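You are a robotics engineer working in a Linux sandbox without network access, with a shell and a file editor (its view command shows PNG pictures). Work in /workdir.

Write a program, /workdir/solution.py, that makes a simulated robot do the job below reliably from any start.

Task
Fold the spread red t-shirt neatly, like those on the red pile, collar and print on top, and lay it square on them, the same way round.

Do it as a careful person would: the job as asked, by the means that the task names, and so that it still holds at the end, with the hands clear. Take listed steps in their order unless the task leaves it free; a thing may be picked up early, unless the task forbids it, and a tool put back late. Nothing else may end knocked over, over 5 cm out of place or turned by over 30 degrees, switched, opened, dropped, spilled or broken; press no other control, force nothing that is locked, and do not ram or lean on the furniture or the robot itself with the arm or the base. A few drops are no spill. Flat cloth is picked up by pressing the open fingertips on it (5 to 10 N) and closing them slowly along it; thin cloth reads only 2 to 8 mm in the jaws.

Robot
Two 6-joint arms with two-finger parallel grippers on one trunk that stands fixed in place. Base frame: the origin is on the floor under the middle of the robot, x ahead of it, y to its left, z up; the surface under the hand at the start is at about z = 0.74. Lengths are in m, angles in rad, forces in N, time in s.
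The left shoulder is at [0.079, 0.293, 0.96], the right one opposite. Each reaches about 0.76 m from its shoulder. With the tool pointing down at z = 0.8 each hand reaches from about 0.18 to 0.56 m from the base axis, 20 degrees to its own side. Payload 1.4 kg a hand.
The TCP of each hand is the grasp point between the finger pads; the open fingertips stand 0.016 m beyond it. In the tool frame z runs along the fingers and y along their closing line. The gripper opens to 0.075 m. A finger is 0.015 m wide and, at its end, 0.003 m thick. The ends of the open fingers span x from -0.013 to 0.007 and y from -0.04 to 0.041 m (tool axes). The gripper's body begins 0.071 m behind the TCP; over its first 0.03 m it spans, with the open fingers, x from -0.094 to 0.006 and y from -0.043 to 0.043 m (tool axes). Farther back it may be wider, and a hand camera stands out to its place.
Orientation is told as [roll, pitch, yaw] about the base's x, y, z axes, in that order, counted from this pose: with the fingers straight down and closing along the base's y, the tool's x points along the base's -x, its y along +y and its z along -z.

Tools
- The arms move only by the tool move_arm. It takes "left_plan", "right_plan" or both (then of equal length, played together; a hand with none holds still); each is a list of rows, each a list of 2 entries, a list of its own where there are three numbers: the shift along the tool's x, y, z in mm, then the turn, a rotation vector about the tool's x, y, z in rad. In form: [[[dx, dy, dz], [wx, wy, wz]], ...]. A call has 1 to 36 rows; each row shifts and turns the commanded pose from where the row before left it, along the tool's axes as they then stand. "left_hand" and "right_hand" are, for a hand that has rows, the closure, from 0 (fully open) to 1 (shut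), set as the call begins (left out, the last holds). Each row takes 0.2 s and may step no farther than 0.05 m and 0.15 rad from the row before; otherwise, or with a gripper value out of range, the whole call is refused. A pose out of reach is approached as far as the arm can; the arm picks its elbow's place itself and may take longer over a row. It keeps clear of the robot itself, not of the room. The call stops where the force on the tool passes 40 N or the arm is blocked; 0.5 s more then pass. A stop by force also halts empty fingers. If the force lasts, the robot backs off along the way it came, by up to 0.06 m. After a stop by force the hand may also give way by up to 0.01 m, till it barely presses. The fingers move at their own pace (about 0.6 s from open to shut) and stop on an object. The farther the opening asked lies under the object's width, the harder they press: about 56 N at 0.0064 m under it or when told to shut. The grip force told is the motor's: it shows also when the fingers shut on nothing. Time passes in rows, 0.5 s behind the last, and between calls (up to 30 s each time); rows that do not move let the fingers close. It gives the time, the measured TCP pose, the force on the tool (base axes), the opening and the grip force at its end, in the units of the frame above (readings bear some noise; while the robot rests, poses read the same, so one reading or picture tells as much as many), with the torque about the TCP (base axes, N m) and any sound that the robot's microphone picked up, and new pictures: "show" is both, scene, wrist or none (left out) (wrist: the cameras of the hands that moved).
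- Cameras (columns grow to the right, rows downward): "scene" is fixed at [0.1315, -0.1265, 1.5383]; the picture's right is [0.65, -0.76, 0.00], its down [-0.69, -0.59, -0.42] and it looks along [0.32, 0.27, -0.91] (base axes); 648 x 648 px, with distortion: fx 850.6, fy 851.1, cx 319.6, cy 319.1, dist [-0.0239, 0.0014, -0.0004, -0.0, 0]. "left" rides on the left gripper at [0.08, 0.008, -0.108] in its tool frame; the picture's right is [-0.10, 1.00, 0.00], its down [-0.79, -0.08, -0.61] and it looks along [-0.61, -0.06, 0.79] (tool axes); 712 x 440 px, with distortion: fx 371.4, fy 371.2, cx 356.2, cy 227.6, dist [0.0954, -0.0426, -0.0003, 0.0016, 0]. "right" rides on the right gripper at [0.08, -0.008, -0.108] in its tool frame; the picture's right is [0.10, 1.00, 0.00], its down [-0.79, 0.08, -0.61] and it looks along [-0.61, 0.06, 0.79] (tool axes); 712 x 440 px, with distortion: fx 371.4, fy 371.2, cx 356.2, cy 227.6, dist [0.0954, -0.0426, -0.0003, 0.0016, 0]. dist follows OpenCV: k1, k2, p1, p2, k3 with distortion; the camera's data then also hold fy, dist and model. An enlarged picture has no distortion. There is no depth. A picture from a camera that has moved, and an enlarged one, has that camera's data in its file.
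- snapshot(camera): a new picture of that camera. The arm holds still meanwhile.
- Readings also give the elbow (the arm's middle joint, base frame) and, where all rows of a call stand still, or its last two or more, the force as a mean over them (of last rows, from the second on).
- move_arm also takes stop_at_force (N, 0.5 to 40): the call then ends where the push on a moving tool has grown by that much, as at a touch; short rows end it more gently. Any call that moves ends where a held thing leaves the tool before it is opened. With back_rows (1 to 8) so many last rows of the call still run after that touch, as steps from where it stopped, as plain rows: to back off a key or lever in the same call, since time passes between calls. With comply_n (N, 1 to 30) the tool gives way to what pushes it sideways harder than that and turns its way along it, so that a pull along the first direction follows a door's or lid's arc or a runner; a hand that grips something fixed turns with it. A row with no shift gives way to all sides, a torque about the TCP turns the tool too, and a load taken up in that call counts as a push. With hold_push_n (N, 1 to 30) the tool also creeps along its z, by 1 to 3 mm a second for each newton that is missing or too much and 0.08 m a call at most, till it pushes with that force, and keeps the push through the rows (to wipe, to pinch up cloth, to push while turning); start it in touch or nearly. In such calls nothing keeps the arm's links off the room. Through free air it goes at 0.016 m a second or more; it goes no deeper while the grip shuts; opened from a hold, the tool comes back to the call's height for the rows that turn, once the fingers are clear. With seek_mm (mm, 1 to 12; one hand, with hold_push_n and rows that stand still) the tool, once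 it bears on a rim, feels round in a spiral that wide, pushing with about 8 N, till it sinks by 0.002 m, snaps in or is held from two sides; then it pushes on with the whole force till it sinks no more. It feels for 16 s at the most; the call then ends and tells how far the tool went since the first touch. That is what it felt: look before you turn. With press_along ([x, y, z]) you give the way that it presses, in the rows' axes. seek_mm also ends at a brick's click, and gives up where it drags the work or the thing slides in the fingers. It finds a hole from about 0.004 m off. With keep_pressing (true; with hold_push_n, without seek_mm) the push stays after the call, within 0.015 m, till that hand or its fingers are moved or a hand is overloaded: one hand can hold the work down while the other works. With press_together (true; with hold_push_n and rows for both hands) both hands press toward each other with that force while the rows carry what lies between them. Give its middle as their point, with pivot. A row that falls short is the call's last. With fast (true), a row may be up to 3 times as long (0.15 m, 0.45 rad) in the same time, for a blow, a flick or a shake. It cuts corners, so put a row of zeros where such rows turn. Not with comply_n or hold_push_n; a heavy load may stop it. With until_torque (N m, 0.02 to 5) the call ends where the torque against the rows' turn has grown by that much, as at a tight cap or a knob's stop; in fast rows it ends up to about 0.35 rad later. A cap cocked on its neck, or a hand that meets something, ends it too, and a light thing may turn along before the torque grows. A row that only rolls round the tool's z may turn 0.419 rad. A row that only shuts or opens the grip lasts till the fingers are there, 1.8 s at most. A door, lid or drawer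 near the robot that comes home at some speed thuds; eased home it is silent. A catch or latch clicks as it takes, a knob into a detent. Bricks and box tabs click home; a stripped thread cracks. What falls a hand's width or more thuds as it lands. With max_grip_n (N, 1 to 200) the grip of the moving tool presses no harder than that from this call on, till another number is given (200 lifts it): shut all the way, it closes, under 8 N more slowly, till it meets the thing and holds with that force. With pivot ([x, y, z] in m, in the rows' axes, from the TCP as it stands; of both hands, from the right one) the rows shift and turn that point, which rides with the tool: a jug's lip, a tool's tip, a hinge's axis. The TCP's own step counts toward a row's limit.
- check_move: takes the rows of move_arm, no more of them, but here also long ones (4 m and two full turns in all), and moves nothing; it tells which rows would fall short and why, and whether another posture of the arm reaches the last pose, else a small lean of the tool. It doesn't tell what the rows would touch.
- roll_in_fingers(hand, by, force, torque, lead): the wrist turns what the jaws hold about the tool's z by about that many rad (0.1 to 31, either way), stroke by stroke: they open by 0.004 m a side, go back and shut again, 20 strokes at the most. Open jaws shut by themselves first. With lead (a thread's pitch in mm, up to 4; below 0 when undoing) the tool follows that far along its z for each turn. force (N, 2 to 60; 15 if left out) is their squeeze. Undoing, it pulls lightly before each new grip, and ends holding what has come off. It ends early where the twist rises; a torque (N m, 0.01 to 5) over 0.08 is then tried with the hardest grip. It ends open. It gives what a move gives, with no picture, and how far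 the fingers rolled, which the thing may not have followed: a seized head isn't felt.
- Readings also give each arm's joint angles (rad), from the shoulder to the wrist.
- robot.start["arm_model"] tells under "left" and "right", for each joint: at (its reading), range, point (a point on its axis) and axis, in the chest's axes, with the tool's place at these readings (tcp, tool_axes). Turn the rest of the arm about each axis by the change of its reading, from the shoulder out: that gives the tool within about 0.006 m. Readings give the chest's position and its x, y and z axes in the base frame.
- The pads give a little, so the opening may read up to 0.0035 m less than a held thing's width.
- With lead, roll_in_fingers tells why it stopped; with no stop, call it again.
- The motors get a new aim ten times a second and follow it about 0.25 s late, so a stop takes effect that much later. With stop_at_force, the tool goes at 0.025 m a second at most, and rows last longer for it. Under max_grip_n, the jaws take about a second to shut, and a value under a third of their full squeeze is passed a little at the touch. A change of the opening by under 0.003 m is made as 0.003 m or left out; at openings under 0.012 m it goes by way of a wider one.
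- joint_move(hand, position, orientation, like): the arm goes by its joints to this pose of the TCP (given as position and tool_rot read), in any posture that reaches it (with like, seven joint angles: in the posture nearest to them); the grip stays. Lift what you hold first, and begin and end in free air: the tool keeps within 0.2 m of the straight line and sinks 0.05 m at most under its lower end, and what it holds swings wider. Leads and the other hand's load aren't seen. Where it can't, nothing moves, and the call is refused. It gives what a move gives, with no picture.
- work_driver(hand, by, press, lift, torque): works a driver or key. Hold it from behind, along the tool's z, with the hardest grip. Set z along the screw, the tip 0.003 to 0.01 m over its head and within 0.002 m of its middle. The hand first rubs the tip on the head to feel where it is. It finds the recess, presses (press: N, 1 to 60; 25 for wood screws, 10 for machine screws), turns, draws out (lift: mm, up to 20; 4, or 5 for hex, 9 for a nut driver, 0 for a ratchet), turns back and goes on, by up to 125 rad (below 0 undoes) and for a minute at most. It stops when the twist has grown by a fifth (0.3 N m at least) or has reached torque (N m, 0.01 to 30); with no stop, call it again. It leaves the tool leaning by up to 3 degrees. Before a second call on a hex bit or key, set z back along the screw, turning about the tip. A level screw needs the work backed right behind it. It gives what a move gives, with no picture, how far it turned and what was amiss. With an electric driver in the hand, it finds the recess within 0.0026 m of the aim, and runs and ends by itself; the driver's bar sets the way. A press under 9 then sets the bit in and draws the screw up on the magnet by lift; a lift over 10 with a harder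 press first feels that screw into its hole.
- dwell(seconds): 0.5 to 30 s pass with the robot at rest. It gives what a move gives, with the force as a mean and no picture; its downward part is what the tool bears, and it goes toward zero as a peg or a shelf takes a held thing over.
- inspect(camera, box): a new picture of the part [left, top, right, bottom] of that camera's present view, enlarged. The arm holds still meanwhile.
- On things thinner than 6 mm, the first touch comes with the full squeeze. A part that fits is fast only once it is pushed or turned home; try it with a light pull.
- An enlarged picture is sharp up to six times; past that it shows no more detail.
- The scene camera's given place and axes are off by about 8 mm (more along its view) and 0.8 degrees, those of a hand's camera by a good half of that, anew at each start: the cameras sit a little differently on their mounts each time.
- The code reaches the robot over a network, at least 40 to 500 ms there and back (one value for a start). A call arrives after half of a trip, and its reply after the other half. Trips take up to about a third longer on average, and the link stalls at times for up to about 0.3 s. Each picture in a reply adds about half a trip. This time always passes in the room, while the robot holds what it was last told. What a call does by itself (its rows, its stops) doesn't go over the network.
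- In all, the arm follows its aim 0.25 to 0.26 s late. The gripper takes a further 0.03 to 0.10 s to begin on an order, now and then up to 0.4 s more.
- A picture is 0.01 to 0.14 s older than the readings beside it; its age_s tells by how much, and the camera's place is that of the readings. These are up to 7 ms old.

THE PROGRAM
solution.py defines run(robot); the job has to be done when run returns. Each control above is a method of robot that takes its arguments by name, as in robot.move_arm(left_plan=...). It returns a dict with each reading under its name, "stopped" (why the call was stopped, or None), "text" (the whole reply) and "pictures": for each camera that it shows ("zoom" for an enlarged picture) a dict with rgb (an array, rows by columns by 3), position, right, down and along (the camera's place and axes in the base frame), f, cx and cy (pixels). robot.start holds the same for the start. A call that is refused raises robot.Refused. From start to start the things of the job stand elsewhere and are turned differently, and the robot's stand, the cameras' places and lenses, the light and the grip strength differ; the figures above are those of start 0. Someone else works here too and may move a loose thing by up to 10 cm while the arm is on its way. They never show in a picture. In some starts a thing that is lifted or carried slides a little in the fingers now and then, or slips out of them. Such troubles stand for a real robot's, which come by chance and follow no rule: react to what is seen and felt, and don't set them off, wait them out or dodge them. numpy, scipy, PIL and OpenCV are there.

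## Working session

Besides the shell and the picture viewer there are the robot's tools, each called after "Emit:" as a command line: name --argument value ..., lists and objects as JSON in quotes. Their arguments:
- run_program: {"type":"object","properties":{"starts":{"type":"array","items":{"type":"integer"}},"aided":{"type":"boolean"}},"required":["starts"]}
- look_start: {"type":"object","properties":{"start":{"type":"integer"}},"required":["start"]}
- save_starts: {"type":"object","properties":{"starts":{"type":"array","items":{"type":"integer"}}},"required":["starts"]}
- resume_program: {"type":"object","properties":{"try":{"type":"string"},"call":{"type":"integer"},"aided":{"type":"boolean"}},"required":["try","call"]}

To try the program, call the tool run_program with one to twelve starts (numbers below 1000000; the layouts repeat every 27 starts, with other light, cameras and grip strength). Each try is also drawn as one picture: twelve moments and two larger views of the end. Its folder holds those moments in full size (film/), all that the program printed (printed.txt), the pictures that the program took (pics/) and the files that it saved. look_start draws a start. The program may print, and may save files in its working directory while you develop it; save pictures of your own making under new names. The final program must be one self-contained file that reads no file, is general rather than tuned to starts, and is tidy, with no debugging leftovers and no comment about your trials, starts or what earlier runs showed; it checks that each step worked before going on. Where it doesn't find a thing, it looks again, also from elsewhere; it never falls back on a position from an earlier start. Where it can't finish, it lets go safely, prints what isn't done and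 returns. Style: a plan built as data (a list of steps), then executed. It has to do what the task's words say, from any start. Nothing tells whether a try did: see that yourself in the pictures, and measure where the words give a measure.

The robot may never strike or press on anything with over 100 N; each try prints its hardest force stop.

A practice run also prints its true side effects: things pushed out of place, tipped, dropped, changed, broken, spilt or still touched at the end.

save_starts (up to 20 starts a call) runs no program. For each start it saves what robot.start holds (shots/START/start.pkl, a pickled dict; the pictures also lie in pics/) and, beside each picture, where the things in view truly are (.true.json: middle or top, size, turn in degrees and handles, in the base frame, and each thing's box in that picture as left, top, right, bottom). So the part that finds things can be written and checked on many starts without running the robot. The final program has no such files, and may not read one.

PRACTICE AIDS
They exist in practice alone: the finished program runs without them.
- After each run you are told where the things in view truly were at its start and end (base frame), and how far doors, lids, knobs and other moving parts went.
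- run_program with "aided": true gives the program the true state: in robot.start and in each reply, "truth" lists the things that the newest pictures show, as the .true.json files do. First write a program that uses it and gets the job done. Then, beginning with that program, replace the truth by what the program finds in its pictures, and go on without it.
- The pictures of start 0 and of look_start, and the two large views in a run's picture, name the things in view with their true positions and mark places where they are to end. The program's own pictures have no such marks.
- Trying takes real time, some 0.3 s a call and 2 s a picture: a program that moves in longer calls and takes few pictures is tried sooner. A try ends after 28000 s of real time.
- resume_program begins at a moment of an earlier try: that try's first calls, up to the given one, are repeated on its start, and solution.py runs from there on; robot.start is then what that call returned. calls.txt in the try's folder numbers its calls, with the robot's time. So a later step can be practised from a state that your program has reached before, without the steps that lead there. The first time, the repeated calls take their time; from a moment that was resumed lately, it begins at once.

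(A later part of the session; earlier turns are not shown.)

```bash
cd /workdir && cat src/c_job.py
```

```text
# ---------------------------------------------------------------- where to press on cloth to slide it

SIGN = {"left": 1, "right": -1}
SHOULDERS = {"left": np.array([0.079, 0.293]), "right": np.array([0.079, -0.293])}
REACH = 0.56                                # of a hand on the table, from its shoulder
PATCH = 0.015


def cuts(cells, velocity):
    """Straight cuts through sliding cloth, as rows of normal, offset and the push that has to cross
    the cut if no hand lies beyond it. Cloth buckles where that push is great."""
    drag = velocity / (np.linalg.norm(velocity, axis=1, keepdims=True) + 1e-9)
    rows = []
    for angle in np.arange(24) * np.pi / 12:
        (depth, side), (push, shear) = (cells @ spin(angle)).T, (drag @ spin(angle)).T
        for offset in np.arange(depth.min() + 0.02, depth.max() - 0.02, 0.02):
            line, beyond = side[np.abs(depth - offset) < 0.75 * PATCH], depth > offset
            ends = np.array([[line.min() - PATCH / 2], [line.max() + PATCH / 2]])
            moments = (side[beyond] - ends) @ push[beyond] - (depth[beyond] - offset) @ shear[beyond]
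            rows.append([*unit(angle), offset, 1.5 * PATCH * (moments / (line - ends).sum(axis=1)).max()])
    return np.array(rows)


def passing(points, start, ends):
    """How near the lines from the start to the ends come to the points, and on which side these lie."""
    line, off = ends - start, points - start
    share = np.clip((off * line).sum(-1) / (line * line).sum(-1), 0, 1)
    return (np.linalg.norm(off - share[..., None] * line, axis=-1),
            line[..., 0] * off[..., 1] - line[..., 1] * off[..., 0])


def pressing_spots(shape, target):
    """For each hand the spot of the cloth, within reach all the way, that pulls the rest along best."""
    cells = np.stack(np.meshgrid(*[np.arange(-22, 23) * PATCH] * 2), -1).reshape(-1, 2)
    depth = shape.moved(np.zeros(2), 0.0).distance(cells)
    cells, spots = cells[depth < 0], cells[depth < -0.02]
    shift, turning = target.middle - shape.middle, (target.heading - shape.heading) * cells[:, ::-1] * [-1, 1]
    table = np.vstack([cuts(cells, turning + shift @ spin(shape.toward(target, share).heading))
                       for share in (0.1, 0.9)])
    unheld = 1.0 * (spots @ table[:, :2].T < table[:, 2] + 0.01)
    places = np.array([s.middle + spots @ spin(s.heading).T for s in (shape, shape.toward(target, 0.5), target)])
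    left, right = (np.flatnonzero(((np.linalg.norm(places - SHOULDERS[h], axis=-1) < REACH)
                                   & (places[..., 0] > PLATE_FRONT + 0.06)).all(axis=0)) for h in HANDS)
    if not (len(left) and len(right)):
        return None
    at_left, at_right = places[:, left, None], places[:, None, right]
    near_left, side_left = passing(at_right, SHOULDERS["left"], at_left)
    near_right, side_right = passing(at_left, SHOULDERS["right"], at_right)
    apart = np.linalg.norm(at_left - at_right, axis=-1)[0]
    clash = ((np.minimum(near_left, near_right) < 0.08) | ((side_left > 0) & (side_right < 0))).any(axis=0)
    cost = ((unheld[left] * np.maximum(table[:, 3], 0) ** 5) @ unheld[right].T) ** 0.2 - 0.03 * apart
    cost[clash | (apart < 0.2)] = np.inf
    i, j = np.unravel_index(cost.argmin(), cost.shape)
    if not np.isfinite(cost[i, j]):
        return None
    return {"left": spots[left[i]] + [shape.MIDDLE, 0], "right": spots[right[j]] + [shape.MIDDLE, 0]}


# ---------------------------------------------------------------- handling cloth

PARK = {h: Goal([0.33, 0.44 * s], 0.95, yaw=-1.1 * s, firm=0.05) for h, s in SIGN.items()}
NEARLY_SHUT = 0.006
EMPTY = 0.0005                              # jaws that read less hold nothing
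PINCH_PUSH = 6
WIPE = 0.02                                 # by which opening jaws brush the pinched bit of cloth flat


class Grip:
    """A pinch across the cloth's edge, with one finger on the cloth and one on the table beside it."""

    def __init__(self, point, outward, outer, opening, outside=0.013, follow=1.0):
        self.point = point                  # of the edge, in the shape's axes
        self.outward = outward              # the way off the cloth, in the shape's axes
        self.outer = outer                  # the sign, along the tool's y, of the finger on the table
        self.opening = opening
        self.outside = outside              # how far off the edge that finger stands
        self.follow = follow                # 1 keeps the inner finger in place as the jaws shut
        self.drop = 0.002                   # by which the outer fingertip comes down ahead of the inner
        self.tilt = 0.0
        self.least = 0.001                  # what the jaws read when they hold all layers

    def lean(self, drop):
        return -self.outer * drop / self.opening

    def way_out(self, shape):
        return unit(shape.heading + self.outward)

    def goal(self, shape, rise, firm=1.0):
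        return Goal(shape.at(*self.point) + self.way_out(shape) * (self.outside - self.opening / 2),
                    shape.heights[0] + rise, wrap(shape.heading + self.outward - self.outer * np.pi / 2),
                    self.lean(self.drop), self.tilt, care=(2, 30, 1), firm=firm)


class LayeredGrip(Grip):
    """A pinch of several layers, close beside the other hand. It has to be levelled on them by feel."""

    def __init__(self, point, outer, opening, outside, follow, least, bias):
        super().__init__(point, np.pi, outer, opening, outside, follow)
        self.drop, self.tilt, self.least = 0.007, 0.45, least
        self.bias = bias                    # by which the outer fingertip is set lower than level


class Handler:
    """Looks at the shirt and the pile, and slides, pinches, carries and lets go of cloth."""

    def __init__(self, robot):
        self.body = Body(robot)
        self.eyes = Eyes(self.body)
        self.shirt = None
        self.pile = None
        self.seen = []                      # the views of the last look with the arms aside

    def glance(self, goals, show="wrist", **options):
        self.body.move(goals, show=show, **options)
        return self.eyes.views()

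    def overlook(self, place):
        """Views of this place from each hand that gets over it, one after the other."""
        views = []
        for hand in HANDS:
            way = place - SHOULDERS[hand]
            if np.linalg.norm(way) < REACH + 0.02:
                bearing = np.arctan2(way[1], way[0])
                goal = Goal(place - 0.08 * unit(bearing), 0.97, bearing, tilt=-0.3, firm=0.1)
                views += [v for v in self.glance({**PARK, hand: goal}, gaps={hand: NEARLY_SHUT}) if v.name == hand]
        return views

    def find(self, shape, others, closely=False):
        """Takes the arms aside and finds the shape anew; from nearby too, if that is asked or needed."""
        self.seen = self.glance(PARK, show="both")
        places = [[shape.middle] * closely, [shape.middle], [shape.middle + [0, y] for y in (-0.12, 0.12)]]
        for look_from, enough in zip(places, (0.6, 0.45, 0.35)):
            self.seen += [view for place in look_from for view in self.overlook(place)]
            found = self.eyes.search(self.seen, shape, 0.2, 0.8, others)
            if found:
                found, share = self.eyes.refine(self.seen, found, others)
                NOTE(self, "found", share)
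                if share > enough:
                    return found
        raise Failure("the cloth is not to be seen in the shape that it should have")

    def find_shirt(self):
        self.shirt = self.find(self.shirt, [self.pile])
        NOTE(self, "look", self.eyes.astray(self.seen, self.shirt, [self.pile]))

    def find_pile(self):
        self.note_pile(self.find(self.pile, [self.shirt] if self.shirt else [], closely=True))
        NOTE(self, "pile")

    def note_pile(self, pile):
        self.pile = pile
        half = np.r_[0.122, 0.108, pile.heights[1] + 0.01 - TABLE_Z]
        self.body.planner.obstacles = [(np.r_[pile.middle, TABLE_Z], half)]

    def track(self, views, swing, **options):
        """The shirt's place fitted anew, with its sizes kept, and the share of the borders that it meets."""
        spread = np.r_[0.02, 0.02, swing, 0 * self.shirt.sizes]
        return self.eyes.refine(views, self.shirt, [self.pile], spread, **options)

    def approach(self, waypoints, shape, **options):
        """Brings the hands to just above their work, and makes sure that it is still there."""
        self.body.move(waypoints, show="both", **options)
        if self.body.reading["stopped"]:
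            raise Setback("an arm was stopped on its way")
        views = self.eyes.views()
        NOTE(self, "approached", self.eyes.bare(views, shape))
        if self.eyes.bare(views, shape) > 0.003:
            raise Setback("the cloth has been moved")
        return views

    def downward(self, hands):
        """The way to the table in the tools' axes."""
        way = -sum(self.body.pose(h)[1][2] for h in hands)
        return (way / np.linalg.norm(way)).tolist()

    def press(self, hands, force):
        """Lets the hands sink till they bear on the table with this force."""
        body = self.body
        for rows in (10, 4, 4, 4, 4, 4):
            before = {h: body.tip(h)[2] for h in hands}
            body.wait(hands, rows, hold_push_n=force, press_along=self.downward(hands))
            if all(before[h] - 0.004 < body.tip(h)[2] < TABLE_Z + 0.018 for h in hands):
                return

    def drag(self, stages, push):
        """Takes hands that bear on the table through the stages, and makes up for what they trail."""
        body = self.body
        body.shove(stages, 0.02, hold_push_n=push)
        for hand, goal in stages[-1].items():
            goal.tip[2] = body.tip(hand)[2]
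        if max(np.linalg.norm(g.tip - body.tip(h)) for h, g in stages[-1].items()) > 0.008:
            body.shove(stages[-1:], 0.02, hold_push_n=push)

    def slide(self, target, spots):
        """Presses a hand on each spot of the shirt and slides it to the target."""
        body, shirt = self.body, self.shirt
        angle, packed = target.heading - shirt.heading, isinstance(shirt, Packet)

        def goals(spots, share, heights, firm=1.0):
            return {h: Goal(shirt.toward(target, share).at(*spots[h]), heights[h], -0.8 * s + (share - 0.5) * angle,
                            care=(1.5, 1, 1), firm=firm) for h, s in SIGN.items()}

        self.approach([goals(spots, 0, dict.fromkeys(HANDS, shirt.heights[-1] + rise), firm)
                       for rise, firm in ((0.09, 0.1), (0.045, 0.5), (0.025, 1.0), (0.015, 1.0))],
                      shirt, gaps=dict.fromkeys(HANDS, NEARLY_SHUT))
        self.press(HANDS, 4 if packed else 3)
        held, heights = {h: shirt.own(body.tip(h)[:2]) for h in HANDS}, {h: body.tip(h)[2] for h in HANDS}
        NOTE(self, "spots", spots, held)
        count = int(abs(angle) / 0.2) + 1
        self.drag([goals(held, (i + 1) / count, heights) for i in range(count)], 4 if packed else 2)
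        ends = {h: body.tip(h)[:2] for h in HANDS}
        body.move({h: body.here(h, rise=0.08, firm=0.3) for h in HANDS})
        self.shirt = target
        self.find_shirt()
        if packed:
            # The outline is nearly square, so a hand that kept its spot has to tell the quarter.
            quarters = [self.shirt.moved(self.shirt.middle, self.shirt.heading + k * np.pi / 2) for k in (0, -1, 1)]
            self.shirt = min(quarters, key=lambda s: min(np.linalg.norm(s.at(*held[h]) - ends[h]) for h in HANDS))
            if self.shirt is not quarters[0]:
                self.find_shirt()

    def place(self, x, y, heading, within, within_turn):
        """Slides the shirt, a quarter turn at a time, till it lies there."""
        for _ in range(6):
            target = self.shirt.changed([x, y, heading, *self.shirt.sizes])
            angle = abs(heading - self.shirt.heading)
            if (np.abs(target.values - self.shirt.values)[:2] < within).all() and angle < within_turn:
                return
            for share in np.array([1, 0.75, 0.5, 0.25]) / max(np.ceil(angle / 1.9), 1):
                spots = pressing_spots(self.shirt, self.shirt.toward(target, share))
                if spots:
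                    break
            else:
                raise Failure("the shirt is out of reach")
            self.slide(self.shirt.toward(target, share), spots)
        raise Failure("the shirt does not slide into place")

    def level(self, grips):
        """Rocks hands that bear on their outer fingertip to the inner one, then to where both bear."""
        body = self.body

        def heights(side):
            return {h: body.tip(h)[2] + side * g.outer * g.opening / 2 * body.pose(h)[1][2, 1]
                    for h, g in grips.items()}

        def rock(drops):
            goals = {h: body.here(h, care=(2, 30, 1)) for h in grips}
            for hand, goal in goals.items():
                goal.angles[1] = grips[hand].lean(drops[hand])
            body.shove([goals] * 4, 0.02, hold_push_n=PINCH_PUSH, press_along=self.downward(grips))

        table = heights(1)
        rock(dict.fromkeys(grips, -0.003))
        cloth = heights(-1)
        rock({h: cloth[h] - table[h] + g.bias for h, g in grips.items()})
        NOTE(self, "level", {h: np.array([cloth[h] - table[h], heights(-1)[h] - cloth[h], heights(1)[h] - table[h]]) * 1000 for h in grips})

    def pinch(self, grips):
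        """Presses the open fingertips on the cloth and shuts them. Tells where the inner ones stood."""
        body = self.body
        views = self.approach([{h: g.goal(self.shirt, rise, firm) for h, g in grips.items()}
                               for rise, firm in ((0.09, 0.1), (0.05, 0.5), (0.032, 1.0), (0.024, 1.0))],
                              self.shirt, gaps={h: g.opening for h, g in grips.items()})
        near = dict.fromkeys(grips, self.shirt)
        for view in views:
            if view.name in grips and isinstance(self.shirt, Shirt):
                shape, share = self.track([view], 0.01, focus=(body.tip(view.name)[:2], 0.16))
                near[view.name] = shape if share > 0.5 else self.shirt
        NOTE(self, "hover", {h: self.shirt.own(s.at(*grips[h].point)) - grips[h].point for h, s in near.items()})
        goals = {h: g.goal(near[h], 0.014) for h, g in grips.items()}
        body.move(goals)
        body.settle(goals, within=0.005)
        self.press(grips, PINCH_PUSH)
        layered = {h: g for h, g in grips.items() if isinstance(g, LayeredGrip)}
        if layered:
            self.level(layered)
        before, ways = {h: body.tip(h)[:2] for h in grips}, {h: g.way_out(self.shirt) for h, g in grips.items()}
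        poses = {}
        for hand, grip in grips.items():
            (p, R), shift = body.aim[hand], np.r_[ways[hand], 0] * grip.follow * (NEARLY_SHUT - grip.opening) / 2
            poses[hand] = [(p + shift * share, R) for share in (0.5, 1, 1, 1)]
< truncated lines 284-350 >
...are and taut."""
        span = np.linalg.norm(self.body.tip("left")[:2] - self.body.tip("right")[:2]) / 2 + taut
        tilts = {h: attitude(self.body.pose(h)[1])[2] for h in HANDS}

        def goals(shape, along, z, lean, ahead=0.0, higher=0.0):
            return {h: Goal(shape.at(along + s * ahead, off + s * span), z + s * higher,
                            wrap(shape.heading - s * np.pi / 2), s * lean, tilts[h], care=(2, 1, 2))
                    for h, s in SIGN.items()}

        return goals


# ---------------------------------------------------------------- the steps

# Poses from which the left hand, and mirrored the right, view the spread shirt: along, across, z, yaw, tilt.
SURVEY = [(0.20, 0.21, 0.90, -1.9, 0.3), (0.08, 0.17, 0.90, -0.9, 0.0), (0.07, 0.15, 0.85, 0.0, -0.1),
          (0.20, 0.14, 0.90, 1.0, 0.0), (0.30, 0.16, 0.84, -0.4, 0.1)]
# Where the hands look from, one pair of places after the other, till shirt and pile are found.
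LOOKOUTS = [((0.33, 0.44), (0.3, -0.46)), ((0.33, 0.2), (0.33, -0.25)), ((0.42, 0.25), (0.36, -0.6))]
PILE_TOP = TABLE_Z + 0.041
PILE_NEAR = -0.13                           # the y at which both hands reach the pile
FOLDED = 0.245                              # the length of a folded shirt

# How a hand folds its part of a side in: the point of the edge that it takes and that edge's slant, the line
# that it mirrors the point on, how far it pulls toward the hem, its arc's height, and its wipe at the end.
Flap = namedtuple("Flap", "point slant line pull arc wipe")
CUFF = Flap((0.3595, 0.269), -0.53, 0.116, 0.012, 0.115, 0.03)
SEAM = Flap((0.022, 0.182), 0.0, 0.096, 0.0, 0.05, WIPE)
HEM_END = 0.507                             # from where the hem was to where it is laid
HEM_TAUT, CREASE_TAUT = 0.008, 0.007
TRIM = 0.002                                # by which the left hand is kept back against the right


class Job(Handler):
    def __init__(self, robot):
        super().__init__(robot)
        self.home = None                    # where the pile stood before it was pushed

    def survey(self):
        """Finds shirt and pile, and calibrates cameras and arms on the shirt's outline."""
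        spread = Shirt([0.22, 0, 0] + [OPEN] * 4, (TABLE_Z + 0.002,))
        stack = Packet([0.35, -0.46, 0, 0.226, 0.2, 0.09], (TABLE_Z + 0.008, PILE_TOP - 0.006))
        first = []
        for left, right in LOOKOUTS:
            first += self.glance({"left": Goal(left, 0.95, yaw=-1.1, firm=0.05),
                                  "right": Goal(right, 0.96, tilt=-0.45, firm=0.1)}, show="both")
            shirt = self.eyes.search(first, spread, 0.35, 0.8)
            pile = shirt and self.eyes.search(first, stack, 0.3, 0.0, [shirt])
            if pile:
                break
        else:
            raise Failure("the pile is not to be seen" if shirt else "the shirt is not to be seen")
        views = list(first)
        for along, across, z, yaw, tilt in SURVEY:
            x, y = shirt.at(along)
            views += self.glance({h: Goal([max(x, 0.29), np.clip(y, -0.08, 0.08) + s * across], z, s * yaw, 0, tilt,
                                          firm=0.1) for h, s in SIGN.items()})
        shirt, share = self.eyes.calibrate(views, shirt, [pile])
        if share < 0.55:
            raise Setback("the views of the shirt do not agree")
        self.shirt, self.seen = shirt, first
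        self.note_pile(self.eyes.refine(first, pile, [shirt], np.r_[0.03, 0.03, 0.1, 0, 0, 0])[0])
        NOTE(self, "survey", share, np.degrees(self.eyes.errors["left"][6:]), np.degrees(self.eyes.errors["right"][6:]))
        if self.eyes.printed(first, shirt) > 0.001:
            raise Failure("the shirt lies with its print up")

    def fold_side(self, side):
        """One hand takes the cuff, the other the side seam at the hem, and both swing that side over."""
        body = self.body
        flaps = dict(zip(HANDS[::side], (CUFF, SEAM)))
        held = self.hold(lambda _: {h: Grip(np.multiply(f.point, [1, side]), side * (np.pi / 2 - f.slant), side, 0.036)
                                    for h, f in flaps.items()})
        shirt = self.shirt
        begin = {h: shirt.own(body.tip(h)[:2]) for h in HANDS}
        end = {h: np.array([held[h][0] - f.pull, 2 * side * f.line - held[h][1]]) for h, f in flaps.items()}
        second = (shirt.sizes < OPEN / 2).any()

        def goals(angle):
            share = (1 - np.cos(angle)) / 2
            return {h: Goal(shirt.at(*(begin[h] + share * (end[h] - begin[h]))),
                            TABLE_Z + 0.012 + share * (0.016 if second and f is CUFF else 0.01) + f.arc * np.sin(angle),
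                            shirt.heading - side * f.slant * np.cos(angle), care=(1, 1, 0.5)) for h, f in flaps.items()}

        arc = [goals(angle) for angle in np.linspace(0, np.pi, 11)]
        self.try_lift(arc[1:4], stride=0.03)
        self.carry(arc[4:9], stride=0.03)
        self.carry(arc[9:], stride=0.03)
        body.settle(arc[-1], within=0.004)
        NOTE(self, "over", {h: shirt.own(body.tip(h)[:2]) - end[h] for h in HANDS})
        self.release({h: unit(shirt.heading - side * np.pi / 2) * f.wipe for h, f in flaps.items()}, 0.02)
        self.shirt = Shirt(shirt.values, (TABLE_Z + 0.002, TABLE_Z + 0.007))
        self.shirt.sizes[1 - side:3 - side] = 0.1
        self.find_shirt()

    def fold_hem(self):
        """Lifts the hem high, which draws the collar within reach, and lays the hem on the collar."""
        body, opening, outside = self.body, 0.04, 0.013
        self.hold(lambda shirt: {h: LayeredGrip((0, s * (shirt.edge(s, 0) - 0.02)), -s, opening, outside, 0, 0.0021, 0)
                                 for h, s in SIGN.items()})
        shirt = self.shirt
        start, off = shirt.own((body.tip("left")[:2] + body.tip("right")[:2]) / 2)
        off += sum(s * (shirt.edge(s, SHOULDER) - shirt.edge(s, 0)) for s in (1, -1)) / 2
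        self.try_lift([{h: body.here(h, rise=0.04) for h in HANDS}])
        goals = self.abreast(HEM_TAUT, off)
        self.shirt = shirt.moved(shirt.at(Shirt.MIDDLE - 0.18), shirt.heading)
        self.carry([goals(shirt, start - 0.022, 0.86, 0), goals(shirt, start - 0.035, 0.99, 0),
                    goals(self.shirt, 0.275, 0.96, 0)], stride=0.025, show="both")
        self.shirt = self.track(self.eyes.views(), 0.02, within=0.08, focus=(self.shirt.at(0.5), 0.15))[0]
        NOTE(self, "lifted")
        end = HEM_END - (opening - outside)
        self.carry([goals(self.shirt, *way) for way in
                    ((end - 0.125, 0.895, 0), (end - 0.07, 0.833, 0.2), (end - 0.03, 0.795, 0.2))],
                   stride=0.025, show="both")
        self.shirt = self.track(self.eyes.views(), 0.02, focus=(self.shirt.at(0.5), 0.15))[0]
        NOTE(self, "over")
        last = goals(self.shirt, end, 0.77, 0.2)
        self.carry([last], stride=0.012)
        body.settle(last, within=0.005)
        self.release(dict.fromkeys(HANDS, unit(self.shirt.heading) * WIPE))
        self.shirt = Packet([*self.shirt.at(HEM_END - FOLDED / 2), self.shirt.heading, FOLDED, 0.205, 0.0],
                            (TABLE_Z + 0.008, TABLE_Z + 0.022))
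        self.find_shirt()

    def push_pile(self, y, within):
        """Pushes the pile sideways with the right hand's open fingertips, low down on its side."""
        body = self.body
        for _ in range(3):
            pile, side = self.pile, np.sign(y - self.pile.middle[1])
            if abs(y - pile.middle[1]) < within:
                return

            def goal(y, back, z, firm=1.0):
                return {"right": Goal([pile.middle[0], y - side * (pile.edge(0) + 0.009 + back)], z,
                                      -side * (np.pi / 2 + 0.04), 0, -0.12, care=(10, 10, 1), firm=firm)}

            beside = pile.middle[1]
            self.approach([goal(beside, 0.035, 0.9, 0.1), goal(beside, 0.035, 0.84, 0.5)], pile, gaps={"right": MAX_GAP})
            body.move([goal(beside, 0.035, 0.775), goal(beside, 0.035, 0.76)])
            self.press(["right"], 3)
            low = body.tip("right")[2] + 0.012
            body.planner.obstacles = []
            body.move([goal(beside, 0.035, low + 0.005), goal(beside, 0.015, low), goal(y, 0, low)], stride=0.015)
            reached = y + body.tip("right")[1] - goal(y, 0, low)["right"].tip[1]
            NOTE(self, "pushed", reached - y)
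            body.move([goal(reached, 0.025, low + 0.008), goal(reached, 0.05, 0.9, 0.1)])
            self.note_pile(pile.moved(np.array([pile.middle[0], reached]), 0.0))
            self.find_pile()

    def fetch_pile(self):
        self.find_pile()
        if self.home is None:
            self.home = self.pile.middle
        self.push_pile(PILE_NEAR, 0.04)

    def lay_on_pile(self):
        """Takes the packet by its crease and drapes it on the pile from the far end, front up."""
        body, opening, outside = self.body, 0.05, 0.016
        self.find_shirt()

        def grips(packet):
            crease = -packet.sizes[0] / 2
            return {h: LayeredGrip((crease, -s * (packet.edge(crease) - 0.017)), s, opening, outside, 1, 0.0034, -0.001)
                    for h, s in SIGN.items()}

        self.hold(grips)
        packet = self.shirt.moved(self.shirt.middle, self.shirt.heading - np.pi)
        start, off = packet.own((body.tip("left")[:2] + body.tip("right")[:2]) / 2)
        self.try_lift([{h: body.here(h, rise=0.045) for h in HANDS}], show="scene")
        if self.eyes.bare(self.eyes.views(), self.pile) > 0.003:
            body.move({h: body.here(h, rise=TABLE_Z + 0.015 - body.tip(h)[2]) for h in HANDS})
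            raise Setback("the pile has been moved")
        NOTE(self, "raised", self.eyes.bare(self.eyes.views(), self.pile))
        goals, bite = self.abreast(CREASE_TAUT, off), opening - outside
        pile = self.pile.moved(self.pile.at(0.008, -0.002), self.pile.heading)
        high, far, end = PILE_TOP + FOLDED - bite - 0.039, 0.117, 0.6 * bite - 0.117
        way = [goals(packet, start, 0.88, 0.05), goals(packet, start + 0.02, high + 0.045, 0.1, 0, -TRIM)]
        way += [goals(pile, along, z, 0.1, TRIM, -TRIM) for along, z in
                ((far + 0.03, high + 0.045), (far + 0.03, high), (far - 0.05, high - 0.02),
                 (0.0, PILE_TOP + 0.115), (end + 0.04, PILE_TOP + 0.05))]
        last = goals(pile, end, PILE_TOP + 0.02, 0.1, TRIM)
        self.carry(way, stride=0.036, show="both")
        NOTE(self, "nearly")
        self.carry([last], stride=0.018)
        body.settle(last, within=0.004)
        self.shirt = Packet([*pile.values[:3], *packet.sizes], (PILE_TOP + 0.008, PILE_TOP + 0.022))  # DEV
        NOTE(self, "draped")
        self.release(dict.fromkeys(HANDS, unit(pile.heading) * -WIPE), 0.035)
        self.glance(PARK, show="both")  # DEV
        NOTE(self, "laid")
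        self.shirt = None
        self.note_pile(Packet(self.pile.values, (self.pile.heights[0], PILE_TOP + 0.022)))
        self.find_pile()

    def return_pile(self):
        self.push_pile(self.home[1], 0.015)

    def park(self):
        self.body.move(PARK, gaps=dict.fromkeys(HANDS, MAX_GAP))
        self.glance(PARK)  # DEV
        NOTE(self, "end")

    def is_spread(self):
        return self.eyes.astray(self.seen, self.shirt, [self.pile]) < 0.002

    def is_strip(self):
        folded = self.shirt.sizes[self.shirt.sizes < OPEN / 2]
        return self.is_spread() and (np.abs(folded - 0.1) < 0.04).all()

    def is_packet(self):
        return self.is_spread() and (np.abs(self.shirt.sizes[:2] - [FOLDED, 0.205]) < 0.045).all()

    def pile_is_near(self):
        return abs(self.pile.middle[1] - PILE_NEAR) < 0.04 and abs(self.pile.heading) < 0.3

    def lies_on_pile(self):
        NOTE(self, "checked", self.eyes.astray(self.seen, self.pile), self.eyes.printed(self.seen, self.pile))
        return (self.eyes.astray(self.seen, self.pile) < 0.001 and self.eyes.printed(self.seen, self.pile) > 0.0007
                and (np.abs(self.pile.sizes[:2] - [0.23, 0.205]) < 0.035).all())

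    def pile_is_home(self):
        return np.linalg.norm(self.pile.middle - self.home) < 0.04 and abs(self.pile.heading) < 0.4

    def hands_are_clear(self):
        return all(self.body.tip(h)[2] > PILE_TOP + 0.1 for h in HANDS)

    def perform(self, step):
        """Does one step and checks it. After a setback it lets go, looks again and begins anew."""
        for last in (False, False, True):
            try:
                if step.place:
                    NOTE(self, "=== slide " + step.name[-7:])
                    self.place(*step.place)
                NOTE(self, "=== " + step.name)
                step.action(self, *step.arguments)
                break
            except Setback as setback:
                NOTE(self, "setback", setback)
                if last:
                    raise
                self.let_go()
                if self.pile:
                    self.find_pile()
                if self.shirt:
                    self.find_shirt()
        if not step.check(self):
            raise Failure("it does not look as it should")

    def give_up(self):
        """Lets go, puts the pile back if it was moved, and takes the hands away."""
        tasks = [self.let_go] + [self.find_pile, self.return_pile] * (self.home is not None) + [self.let_go, self.park]
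        for task in tasks:
            try:
                task()
            except (Failure, self.body.robot.Refused) as trouble:
                print("Not done either:", task.__name__.replace("_", " "), "-", trouble)


# Where a step needs the shirt: x, y and heading of the hem's middle or the packet's, and the leeway in them.
Place = namedtuple("Place", "x y heading within within_turn")
Step = namedtuple("Step", "name place action arguments check")
TURNED = Place(0.35, 0.14, np.pi, (0.03, 0.025), 0.15)

PLAN = [
    Step("find the shirt and the pile", None, Job.survey, (), Job.is_spread),
    Step("fold the right side in", Place(0.228, 0.06, 0, (0.015, 0.025), 0.08), Job.fold_side, (-1,), Job.is_strip),
    Step("fold the left side in", Place(0.235, -0.06, 0, (0.015, 0.025), 0.08), Job.fold_side, (1,), Job.is_strip),
    Step("fold the hem up to the collar", Place(0.275, 0, 0, (0.015, 0.02), 0.08), Job.fold_hem, (), Job.is_packet),
    Step("push the pile within reach of both hands", TURNED, Job.fetch_pile, (), Job.pile_is_near),
    Step("lay the shirt on the pile", None, Job.lay_on_pile, (), Job.lies_on_pile),
    Step("push the pile back", None, Job.return_pile, (), Job.pile_is_home),
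    Step("take the hands away", None, Job.park, (), Job.hands_are_clear),
]


def run(robot):
    job = Job(robot)
    for number, step in enumerate(PLAN):
        try:
            job.perform(step)
        except (Failure, robot.Refused) as trouble:
            print("Could not", step.name + ":", trouble)
            print("Not done:", "; ".join(left.name for left in PLAN[number:-2] or [step]))
            job.give_up()
            return
```

```bash
cd /workdir && cat dev/wrap.py mk.sh dev/lib.py; ls; ls dev
```

```text
# ======================= dev only
import os,re,pickle,sys
np.set_printoptions(precision=3,suppress=True,linewidth=220)
LOG=open('log.txt','w') if os.path.exists('.link') else sys.stdout
def log(*a): print(*a,file=LOG,flush=True)
def startno():
    m=re.findall(r'start(\d+)',os.getcwd()); return int(m[-1]) if m else -1
class Proxy:
    def __init__(s,robot): s.r=robot; s.start=robot.start; s.Refused=robot.Refused; s.n=0; s.truth={}; s.job=None; s.np=0
    def move_arm(s,**kw):
        o=s.r.move_arm(**kw); s.n+=1
        for t in o.get('truth') or []: s.truth[t['name']+str(round(t['centre'][2],2) if 'folded' in t['name'] else '')]=t
        hands=[h for h in HANDS if h+'_plan' in kw]; PL=s.job.body.planner
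        q=np.concatenate([np.array(o[h+'_joint angles'])[Arm.JOINTS] for h in HANDS])
        log(f"#{s.n} [{o['time']:.1f}] n={len(kw[hands[0]+'_plan'])}",' '.join(f"{k}={round(v,2) if isinstance(v,float) else v}" for k,v in kw.items() if v!='none' and 'plan' not in k),
            ' | '.join(f"{h[0]} {PL.pose(q,h)[0]} a{attitude(PL.pose(q,h)[1]).round(2)} F{np.round(o[h+'_force']).astype(int).tolist()} g{o[h+'_finger_gap']} {o[h+'_gripper_force']}" for h in hands))
        for l in o['text'].split('\n'):
            if l.strip() and not any(l.startswith(k) for k in('time','left_','right_','chest','left joints','right joints','stops so far')): log('      >',l)
        if os.path.exists('.link'):
            os.makedirs('v',exist_ok=True); pickle.dump((kw,{k:v for k,v in o.items() if k not in('pictures','text')},s.job.body.way.copy(),getattr(s.job.body,'planned',None)),open('v/calls.pkl','ab')); s.job.body.planned=None
        if o.get('pictures'):
            s.np+=1
            if os.path.exists('.link'):
                os.makedirs('v',exist_ok=True)
                for k,p in o['pictures'].items(): cv2.imwrite(f'v/{s.n:03d}_{k}.png',np.asarray(p['rgb'])[:,:,::-1])
                pickle.dump(dict({k:v for k,v in o.items() if k!='pictures'},pictures={k:{a:b for a,b in p.items() if a!='rgb'} for k,p in o['pictures'].items()}),open(f'v/{s.n:03d}.pkl','wb'))
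        return o
def NOTE(job,what,*a):
    px=job.body.robot
    if os.path.exists('.link'):
        os.makedirs('v',exist_ok=True)
        pickle.dump(dict(what=what,n=px.n,errors=job.eyes.errors,shapes=[None if s is None else (type(s).__name__,s.values,s.heights) for s in (job.shirt,job.pile)],truth=px.truth),open('v/notes.pkl','ab'))
    if what.startswith('==='): log(what); return
    if not (job.shirt or job.pile): log('  *',what,*a); return
    log('  *',what,*[round(x,4) if isinstance(x,float) else x for x in a],'shirt',(job.shirt or job.pile).values,*(['pile',job.pile.values] if what in('survey','pile') else []))
    t=px.truth.get('small red t-shirt')
    sh=job.shirt or job.pile
    if t and what not in('hover','spots','level','sides','found','approached','raised','checked'):
        log('    truth in own frame: own',np.round([sh.own(np.array(c[:2])) for c in t['own_corners']],3).tolist(),'neck',sh.own(np.array(t['neck'][:2])),'top',t['top_z'],*(['corners',np.round([sh.own(np.array(c[:2])) for c in t['corners']],3).tolist()] if isinstance(sh,Packet) else []))
    if what in('survey','pile','end'): log('    truth pile',[(t['centre'],t['yaw']) for k,t in px.truth.items() if 'folded' in k])
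    if what=='end' and t: log('    truth end',t)
_route=Planner.route
def _r(self,*a):
    out=_route(self,*a)
    if BODY[0]: BODY[0].planned=out[-1]
    return out
Planner.route=_r; BODY=[None]
_run=run; _init=Job.__init__
def _new(self,robot): _init(self,robot); robot.job=self; BODY[0]=self.body
Job.__init__=_new
def run(robot):
    no=startno(); T=VARIANTS[no%len(VARIANTS)] if not isinstance(VARIANTS,dict) else VARIANTS.get(no,{}); log('variant',T); globals().update(T)
    if 'plan' in T: PLAN[:]=T['plan'](PLAN)
    _run(Proxy(robot))
#!/bin/bash
# dev build: mk.sh 'VARIANTS=...'
cd /workdir; cat src/a_motion.py src/b_vision.py src/c_job.py dev/wrap.py > solution.py; echo "${1:-VARIANTS=[{\}]}" >> solution.py
import sys,glob,pickle,json,os,numpy as np,cv2
SRC={}
def code(path='/workdir/solution.py'):
    g={'__name__':'sol'}; exec(open(path).read(),g); return g
def notes(d):
    out=[]
    with open(d+'/v/notes.pkl','rb') as f:
        while True:
            try: out.append(pickle.load(f))
            except EOFError: return out
def dirs(run):
    return sorted([d for r in run.split('+') for d in glob.glob(f'/workdir/runs/{r}*')],key=lambda d:(os.path.basename(d)[:3],int(d.split('start')[1].split('_')[0])))
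def no(d): return int(d.split('start')[1].split('_')[0])
def reading(d,n):
    r=pickle.load(open(f'{d}/v/{n:03d}.pkl','rb'))
    for k,p in r['pictures'].items(): p['rgb']=cv2.imread(f'{d}/v/{n:03d}_{k}.png')[:,:,::-1]
    return r
class Fake:
    def __init__(s,d): s.start=pickle.load(open(f'/workdir/shots/{no(d)%27}/start.pkl','rb'))
def eyes(g,d,note=None):
    b=g['Body'](Fake(d)); e=g['Eyes'](b)
    if note:
        e.errors=note['errors']
        for h,a in b.planner.arms.items(): a.offset=e.errors[h][6:]
    return e
def views(e,d,n):
    e.body.reading=reading(d,n); vs=e.views()
    for v in vs: v.rgb=e.body.reading['pictures'][v.name]['rgb']
    return vs
def shape(g,s): return g[s[0]](s[1],s[2])
def rect(v,origin,heading,box,z,res=0.0015):
    # picture with +along upward, +across leftward
    a=np.arange(box[1],box[0],-res); c=np.arange(box[3],box[2],-res)
    A,C=np.meshgrid(a,c,indexing='ij'); u=np.array([np.cos(heading),np.sin(heading)]); w=np.array([-u[1],u[0]])
    P=origin+A[...,None]*u+C[...,None]*w
    px,dep=v.project(np.dstack([P,np.full(A.shape,z)])); px=np.float32(np.clip(px,-9999,9999)); px[dep<0.02]=-99
    im=cv2.remap(np.ascontiguousarray(v.rgb[:,:,::-1]),px[...,0],px[...,1],cv2.INTER_LINEAR)
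    return im,P
def bright(im):
    red=(im[...,2].astype(float)-im[...,1])/(im[...,2]+8.)>0.36
    k=170/np.percentile(im[...,2][red],70) if red.sum()>100 else 1
    return np.clip(im*k,0,255).astype(np.uint8)
def tile(ims,cols,out='/workdir/dev/m.png'):
    h=max(i.shape[0] for i in ims); w=max(i.shape[1] for i in ims)
    ims=[cv2.copyMakeBorder(i,0,h-i.shape[0],0,w-i.shape[1]+2,0) for i in ims]
    while len(ims)%cols: ims.append(ims[0]*0)
    cv2.imwrite(out,np.vstack([np.hstack(ims[i:i+cols]) for i in range(0,len(ims),cols)]))
dev
mk.sh
pics
runs
shots
solution.py
src
start0
a.png
acts.py
all_scene.png
base.py
cal.py
cal2.py
cat.py
devlib.py
dstat.py
dstat2.py
dstat3.py
dstat4.py
e1.py
e10.py
e2.py
e3.py
e4.py
e5.py
e6.py
e7.py
e8.py
e9.py
est.py
fem.py
fitcol.py
fr.py
fstat.py
gv.py
hstat.py
kin.py
kstat.py
lib.py
lim.py
m.png
m1.png
m2.png
m3.png
mock.py
mock2.py
mont.py
motion.py
old_job.py
old_job2.py
old_job3.py
old_job_029.py
old_motion_029.py
old_vision_029.py
pinches.py
pstat.py
pv.py
seq.py
short.py
stage.py
t_cal.py
t_lim.py
t_pile.py
t_pile2.py
t_plan.py
t_spots.py
t_tips.py
t_track.py
t_track2.py
t_x.py
tops.py
track.npy
track2.npy
tstat.py
vis.py
wrap.py
```

```bash
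cd /workdir && sed -n 278,356p src/c_job.py; ls runs | tail -30; cat dev/stage.py dev/short.py
```

```text
            self.level(layered)
        before, ways = {h: body.tip(h)[:2] for h in grips}, {h: g.way_out(self.shirt) for h, g in grips.items()}
        poses = {}
        for hand, grip in grips.items():
            (p, R), shift = body.aim[hand], np.r_[ways[hand], 0] * grip.follow * (NEARLY_SHUT - grip.opening) / 2
            poses[hand] = [(p + shift * share, R) for share in (0.5, 1, 1, 1)]
        body.play(poses, "both", gaps=dict.fromkeys(grips, 0), hold_push_n=PINCH_PUSH, press_along=self.downward(grips))
        for hand, grip in layered.items():
            # A hand that was drawn outward bore on its outer finger alone; another try makes up for that.
            grip.bias += -0.0012 if (body.tip(hand)[:2] - before[hand]) @ ways[hand] > 0.001 else 0.0012
        self.shirt = self.track(self.eyes.views(), 0.05)[0]
        inner = {h: before[h] - ways[h] * g.opening / 2 for h, g in grips.items()}
        held = {h: np.array([self.shirt.own(inner[h])[0], near[h].own(inner[h])[1]]) for h in grips}
        NOTE(self, "pinched", {h: self.shirt.own(body.tip(h)[:2]) for h in grips}, held)
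        return held

    def hold(self, grips_for):
        """Pinches till both hands have cloth. Tells which points of the shape they hold."""
        held, grips = {}, grips_for(self.shirt)
        for last in (False, False, True):
            held.update(self.pinch(grips))
            missed = {h: g for h, g in grips.items() if self.body.gap(h) < (EMPTY if last else g.least)}
            if not missed:
                return held
            together = any(isinstance(g, LayeredGrip) for g in grips.values())
            grips = grips if together else missed
            self.release({h: g.way_out(self.shirt) * 0.012 for h, g in grips.items()})
            if together:
                self.find_shirt()
                for hand, fresh in grips_for(self.shirt).items():
                    grips[hand].point = fresh.point
            for grip in missed.values():
                grip.opening, grip.outside = grip.opening + 0.004, grip.outside + 0.002
        raise Setback("the cloth could not be pinched")

    def holding(self):
        return all(self.body.gap(h) > EMPTY for h in HANDS)

    def carry(self, waypoints, **options):
        """Takes the cloth through the waypoints, and on after a stop. Tells whether both hands kept it."""
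        body = self.body
        body.move(waypoints, **options)
        if body.reading["stopped"]:
            nearest = np.argmin([np.linalg.norm(goals["left"].tip - body.tip("left")) for goals in waypoints])
            body.move(waypoints[nearest:], **options)
        return self.holding()

    def try_lift(self, waypoints, **options):
        """The first bit of a carry. Where the cloth slips there, it is laid back for another try."""
        back = {h: self.body.here(h, rise=0.008) for h in HANDS}
        if not self.carry(waypoints, **options):
            self.body.move(waypoints[-2::-1] + [back], **options)
            raise Setback("the cloth slipped out of the fingers")

    def release(self, shifts, gap=0.03):
        """Opens these hands, brushes each pinched bit of cloth over by its shift, and rises."""
        body = self.body
        body.move([{h: body.here(h, shift * share, 0.004 * share) for h, shift in shifts.items()}
                   for share in (0.1, 0.3, 0.6, 1.0)], gaps=dict.fromkeys(shifts, gap))
        body.move([{h: body.here(h, shift * 0.3, rise, firm=firm) for h, shift in shifts.items()}
                   for rise, firm in ((0.025, 0.5), (0.09, 0.1))])

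    def let_go(self):
        """Sets down whatever the hands may hold, and lifts them off it."""
        body = self.body
        gripping = [h for h in HANDS if body.shut[h]]
        if gripping:
            body.move({h: body.here(h, rise=min(0.83 - body.tip(h)[2], 0), firm=0.3) for h in gripping})
            self.release(dict.fromkeys(gripping, np.zeros(2)))
        body.move({h: body.here(h, rise=max(0.9 - body.tip(h)[2], 0), firm=0.1) for h in HANDS})

    def abreast(self, taut, off=0.0):
        """A maker of goals for both hands side by side, that carry what they hold square and taut."""
        span = np.linalg.norm(self.body.tip("left")[:2] - self.body.tip("right")[:2]) / 2 + taut
        tilts = {h: attitude(self.body.pose(h)[1])[2] for h in HANDS}

        def goals(shape, along, z, lean, ahead=0.0, higher=0.0):
            return {h: Goal(shape.at(along + s * ahead, off + s * span), z + s * higher,
                            wrap(shape.heading - s * np.pi / 2), s * lean, tilts[h], care=(2, 1, 2))
027_start1068
027_start1069
027_start1070
027_start1071
027_start1072
027_start1073
028_start1074
028_start1075
028_start1076
028_start1077
028_start1078
028_start1079
028_start1080
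028_start1081
028_start1082
028_start1083
028_start1084
028_start1085
029_start1086
029_start1087
029_start1088
029_start1089
029_start1090
029_start1091
029_start1092
029_start1093
029_start1094
029_start1095
029_start1096
029_start1097
# stage.py RUN 'step text' what which(first|last) cols res box [cam]
from lib import *
run,step,what,which,cols,res,box=sys.argv[1:8]; cam=sys.argv[8] if len(sys.argv)>8 else 'scene'
box=[float(v) for v in box.split(',')]; res=float(res); ims=[]
for d in dirs(run):
    g=code(d+'/solution.py')
    for st in step.split('|'):
        cur=None; sel=[]
        for nt in notes(d):
            if nt['what'].startswith('==='): cur=nt['what']
            elif st in cur and nt['what']==what: sel.append(nt)
        if not sel: continue
        for nt in (sel if which=='all' else [sel[0 if which=='first' else -1]]):
            e=eyes(g,d,nt); s=shape(g,nt['shapes'][0]); n=nt['n']
            while not os.path.exists(f'{d}/v/{n:03d}_{cam}.png'): n-=1
            v=[v for v in views(e,d,n) if v.name==cam][0]
            im,P=rect(v,s.values[:2],s.heading,box,np.mean(s.heights),res); im=bright(im)
            if not os.environ.get('BARE'):
                dist=s.distance(P.reshape(-1,2)).reshape(P.shape[:2]); edge=(np.abs(dist)<res*0.5)&((np.indices(dist.shape).sum(0)//3)%3==0); im[edge]=(0,255,255)
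            for c in (-0.1075,0,0.1075):
                x=int((box[3]-c)/res); cv2.line(im,(x,0),(x,8),(255,0,0),1); cv2.line(im,(x,im.shape[0]-9),(x,im.shape[0]),(255,0,0),1)
            cv2.putText(im,f'{no(d)} #{n}',(3,22),0,.5,(255,255,0),2); ims.append(im)
tile(ims,int(cols))
# short.py RUN START 'step text' : compact log of a step
import sys,re,glob
run,no,step=sys.argv[1:4]
for n in no.split(','):
    d=glob.glob(f'/workdir/runs/{run}*start{n}')[0]; on=False; print('#####',n)
    for l in open(d+'/log.txt'):
        if l.startswith('==='): on=step in l; continue
        if not on or ('truth' in l and len(sys.argv)<5): continue
        l=re.sub(r'press_along=\[[^\]]*\] ?','',l); l=re.sub(r'np\.float64|array|show=\w+ ?','',l); l=re.sub(r'(\.\d{3})\d{2,}',r'\1',l)
        l=l.replace('hold_push_n','push').replace('_hand','').replace('[ ','[').replace(' ]',']'); l=re.sub(r' +',' ',l); l=re.sub(r'(g[\d.]+) [\d.]+',r'\1',l).replace(', ',' ')
        print(l.rstrip()[:210])
```

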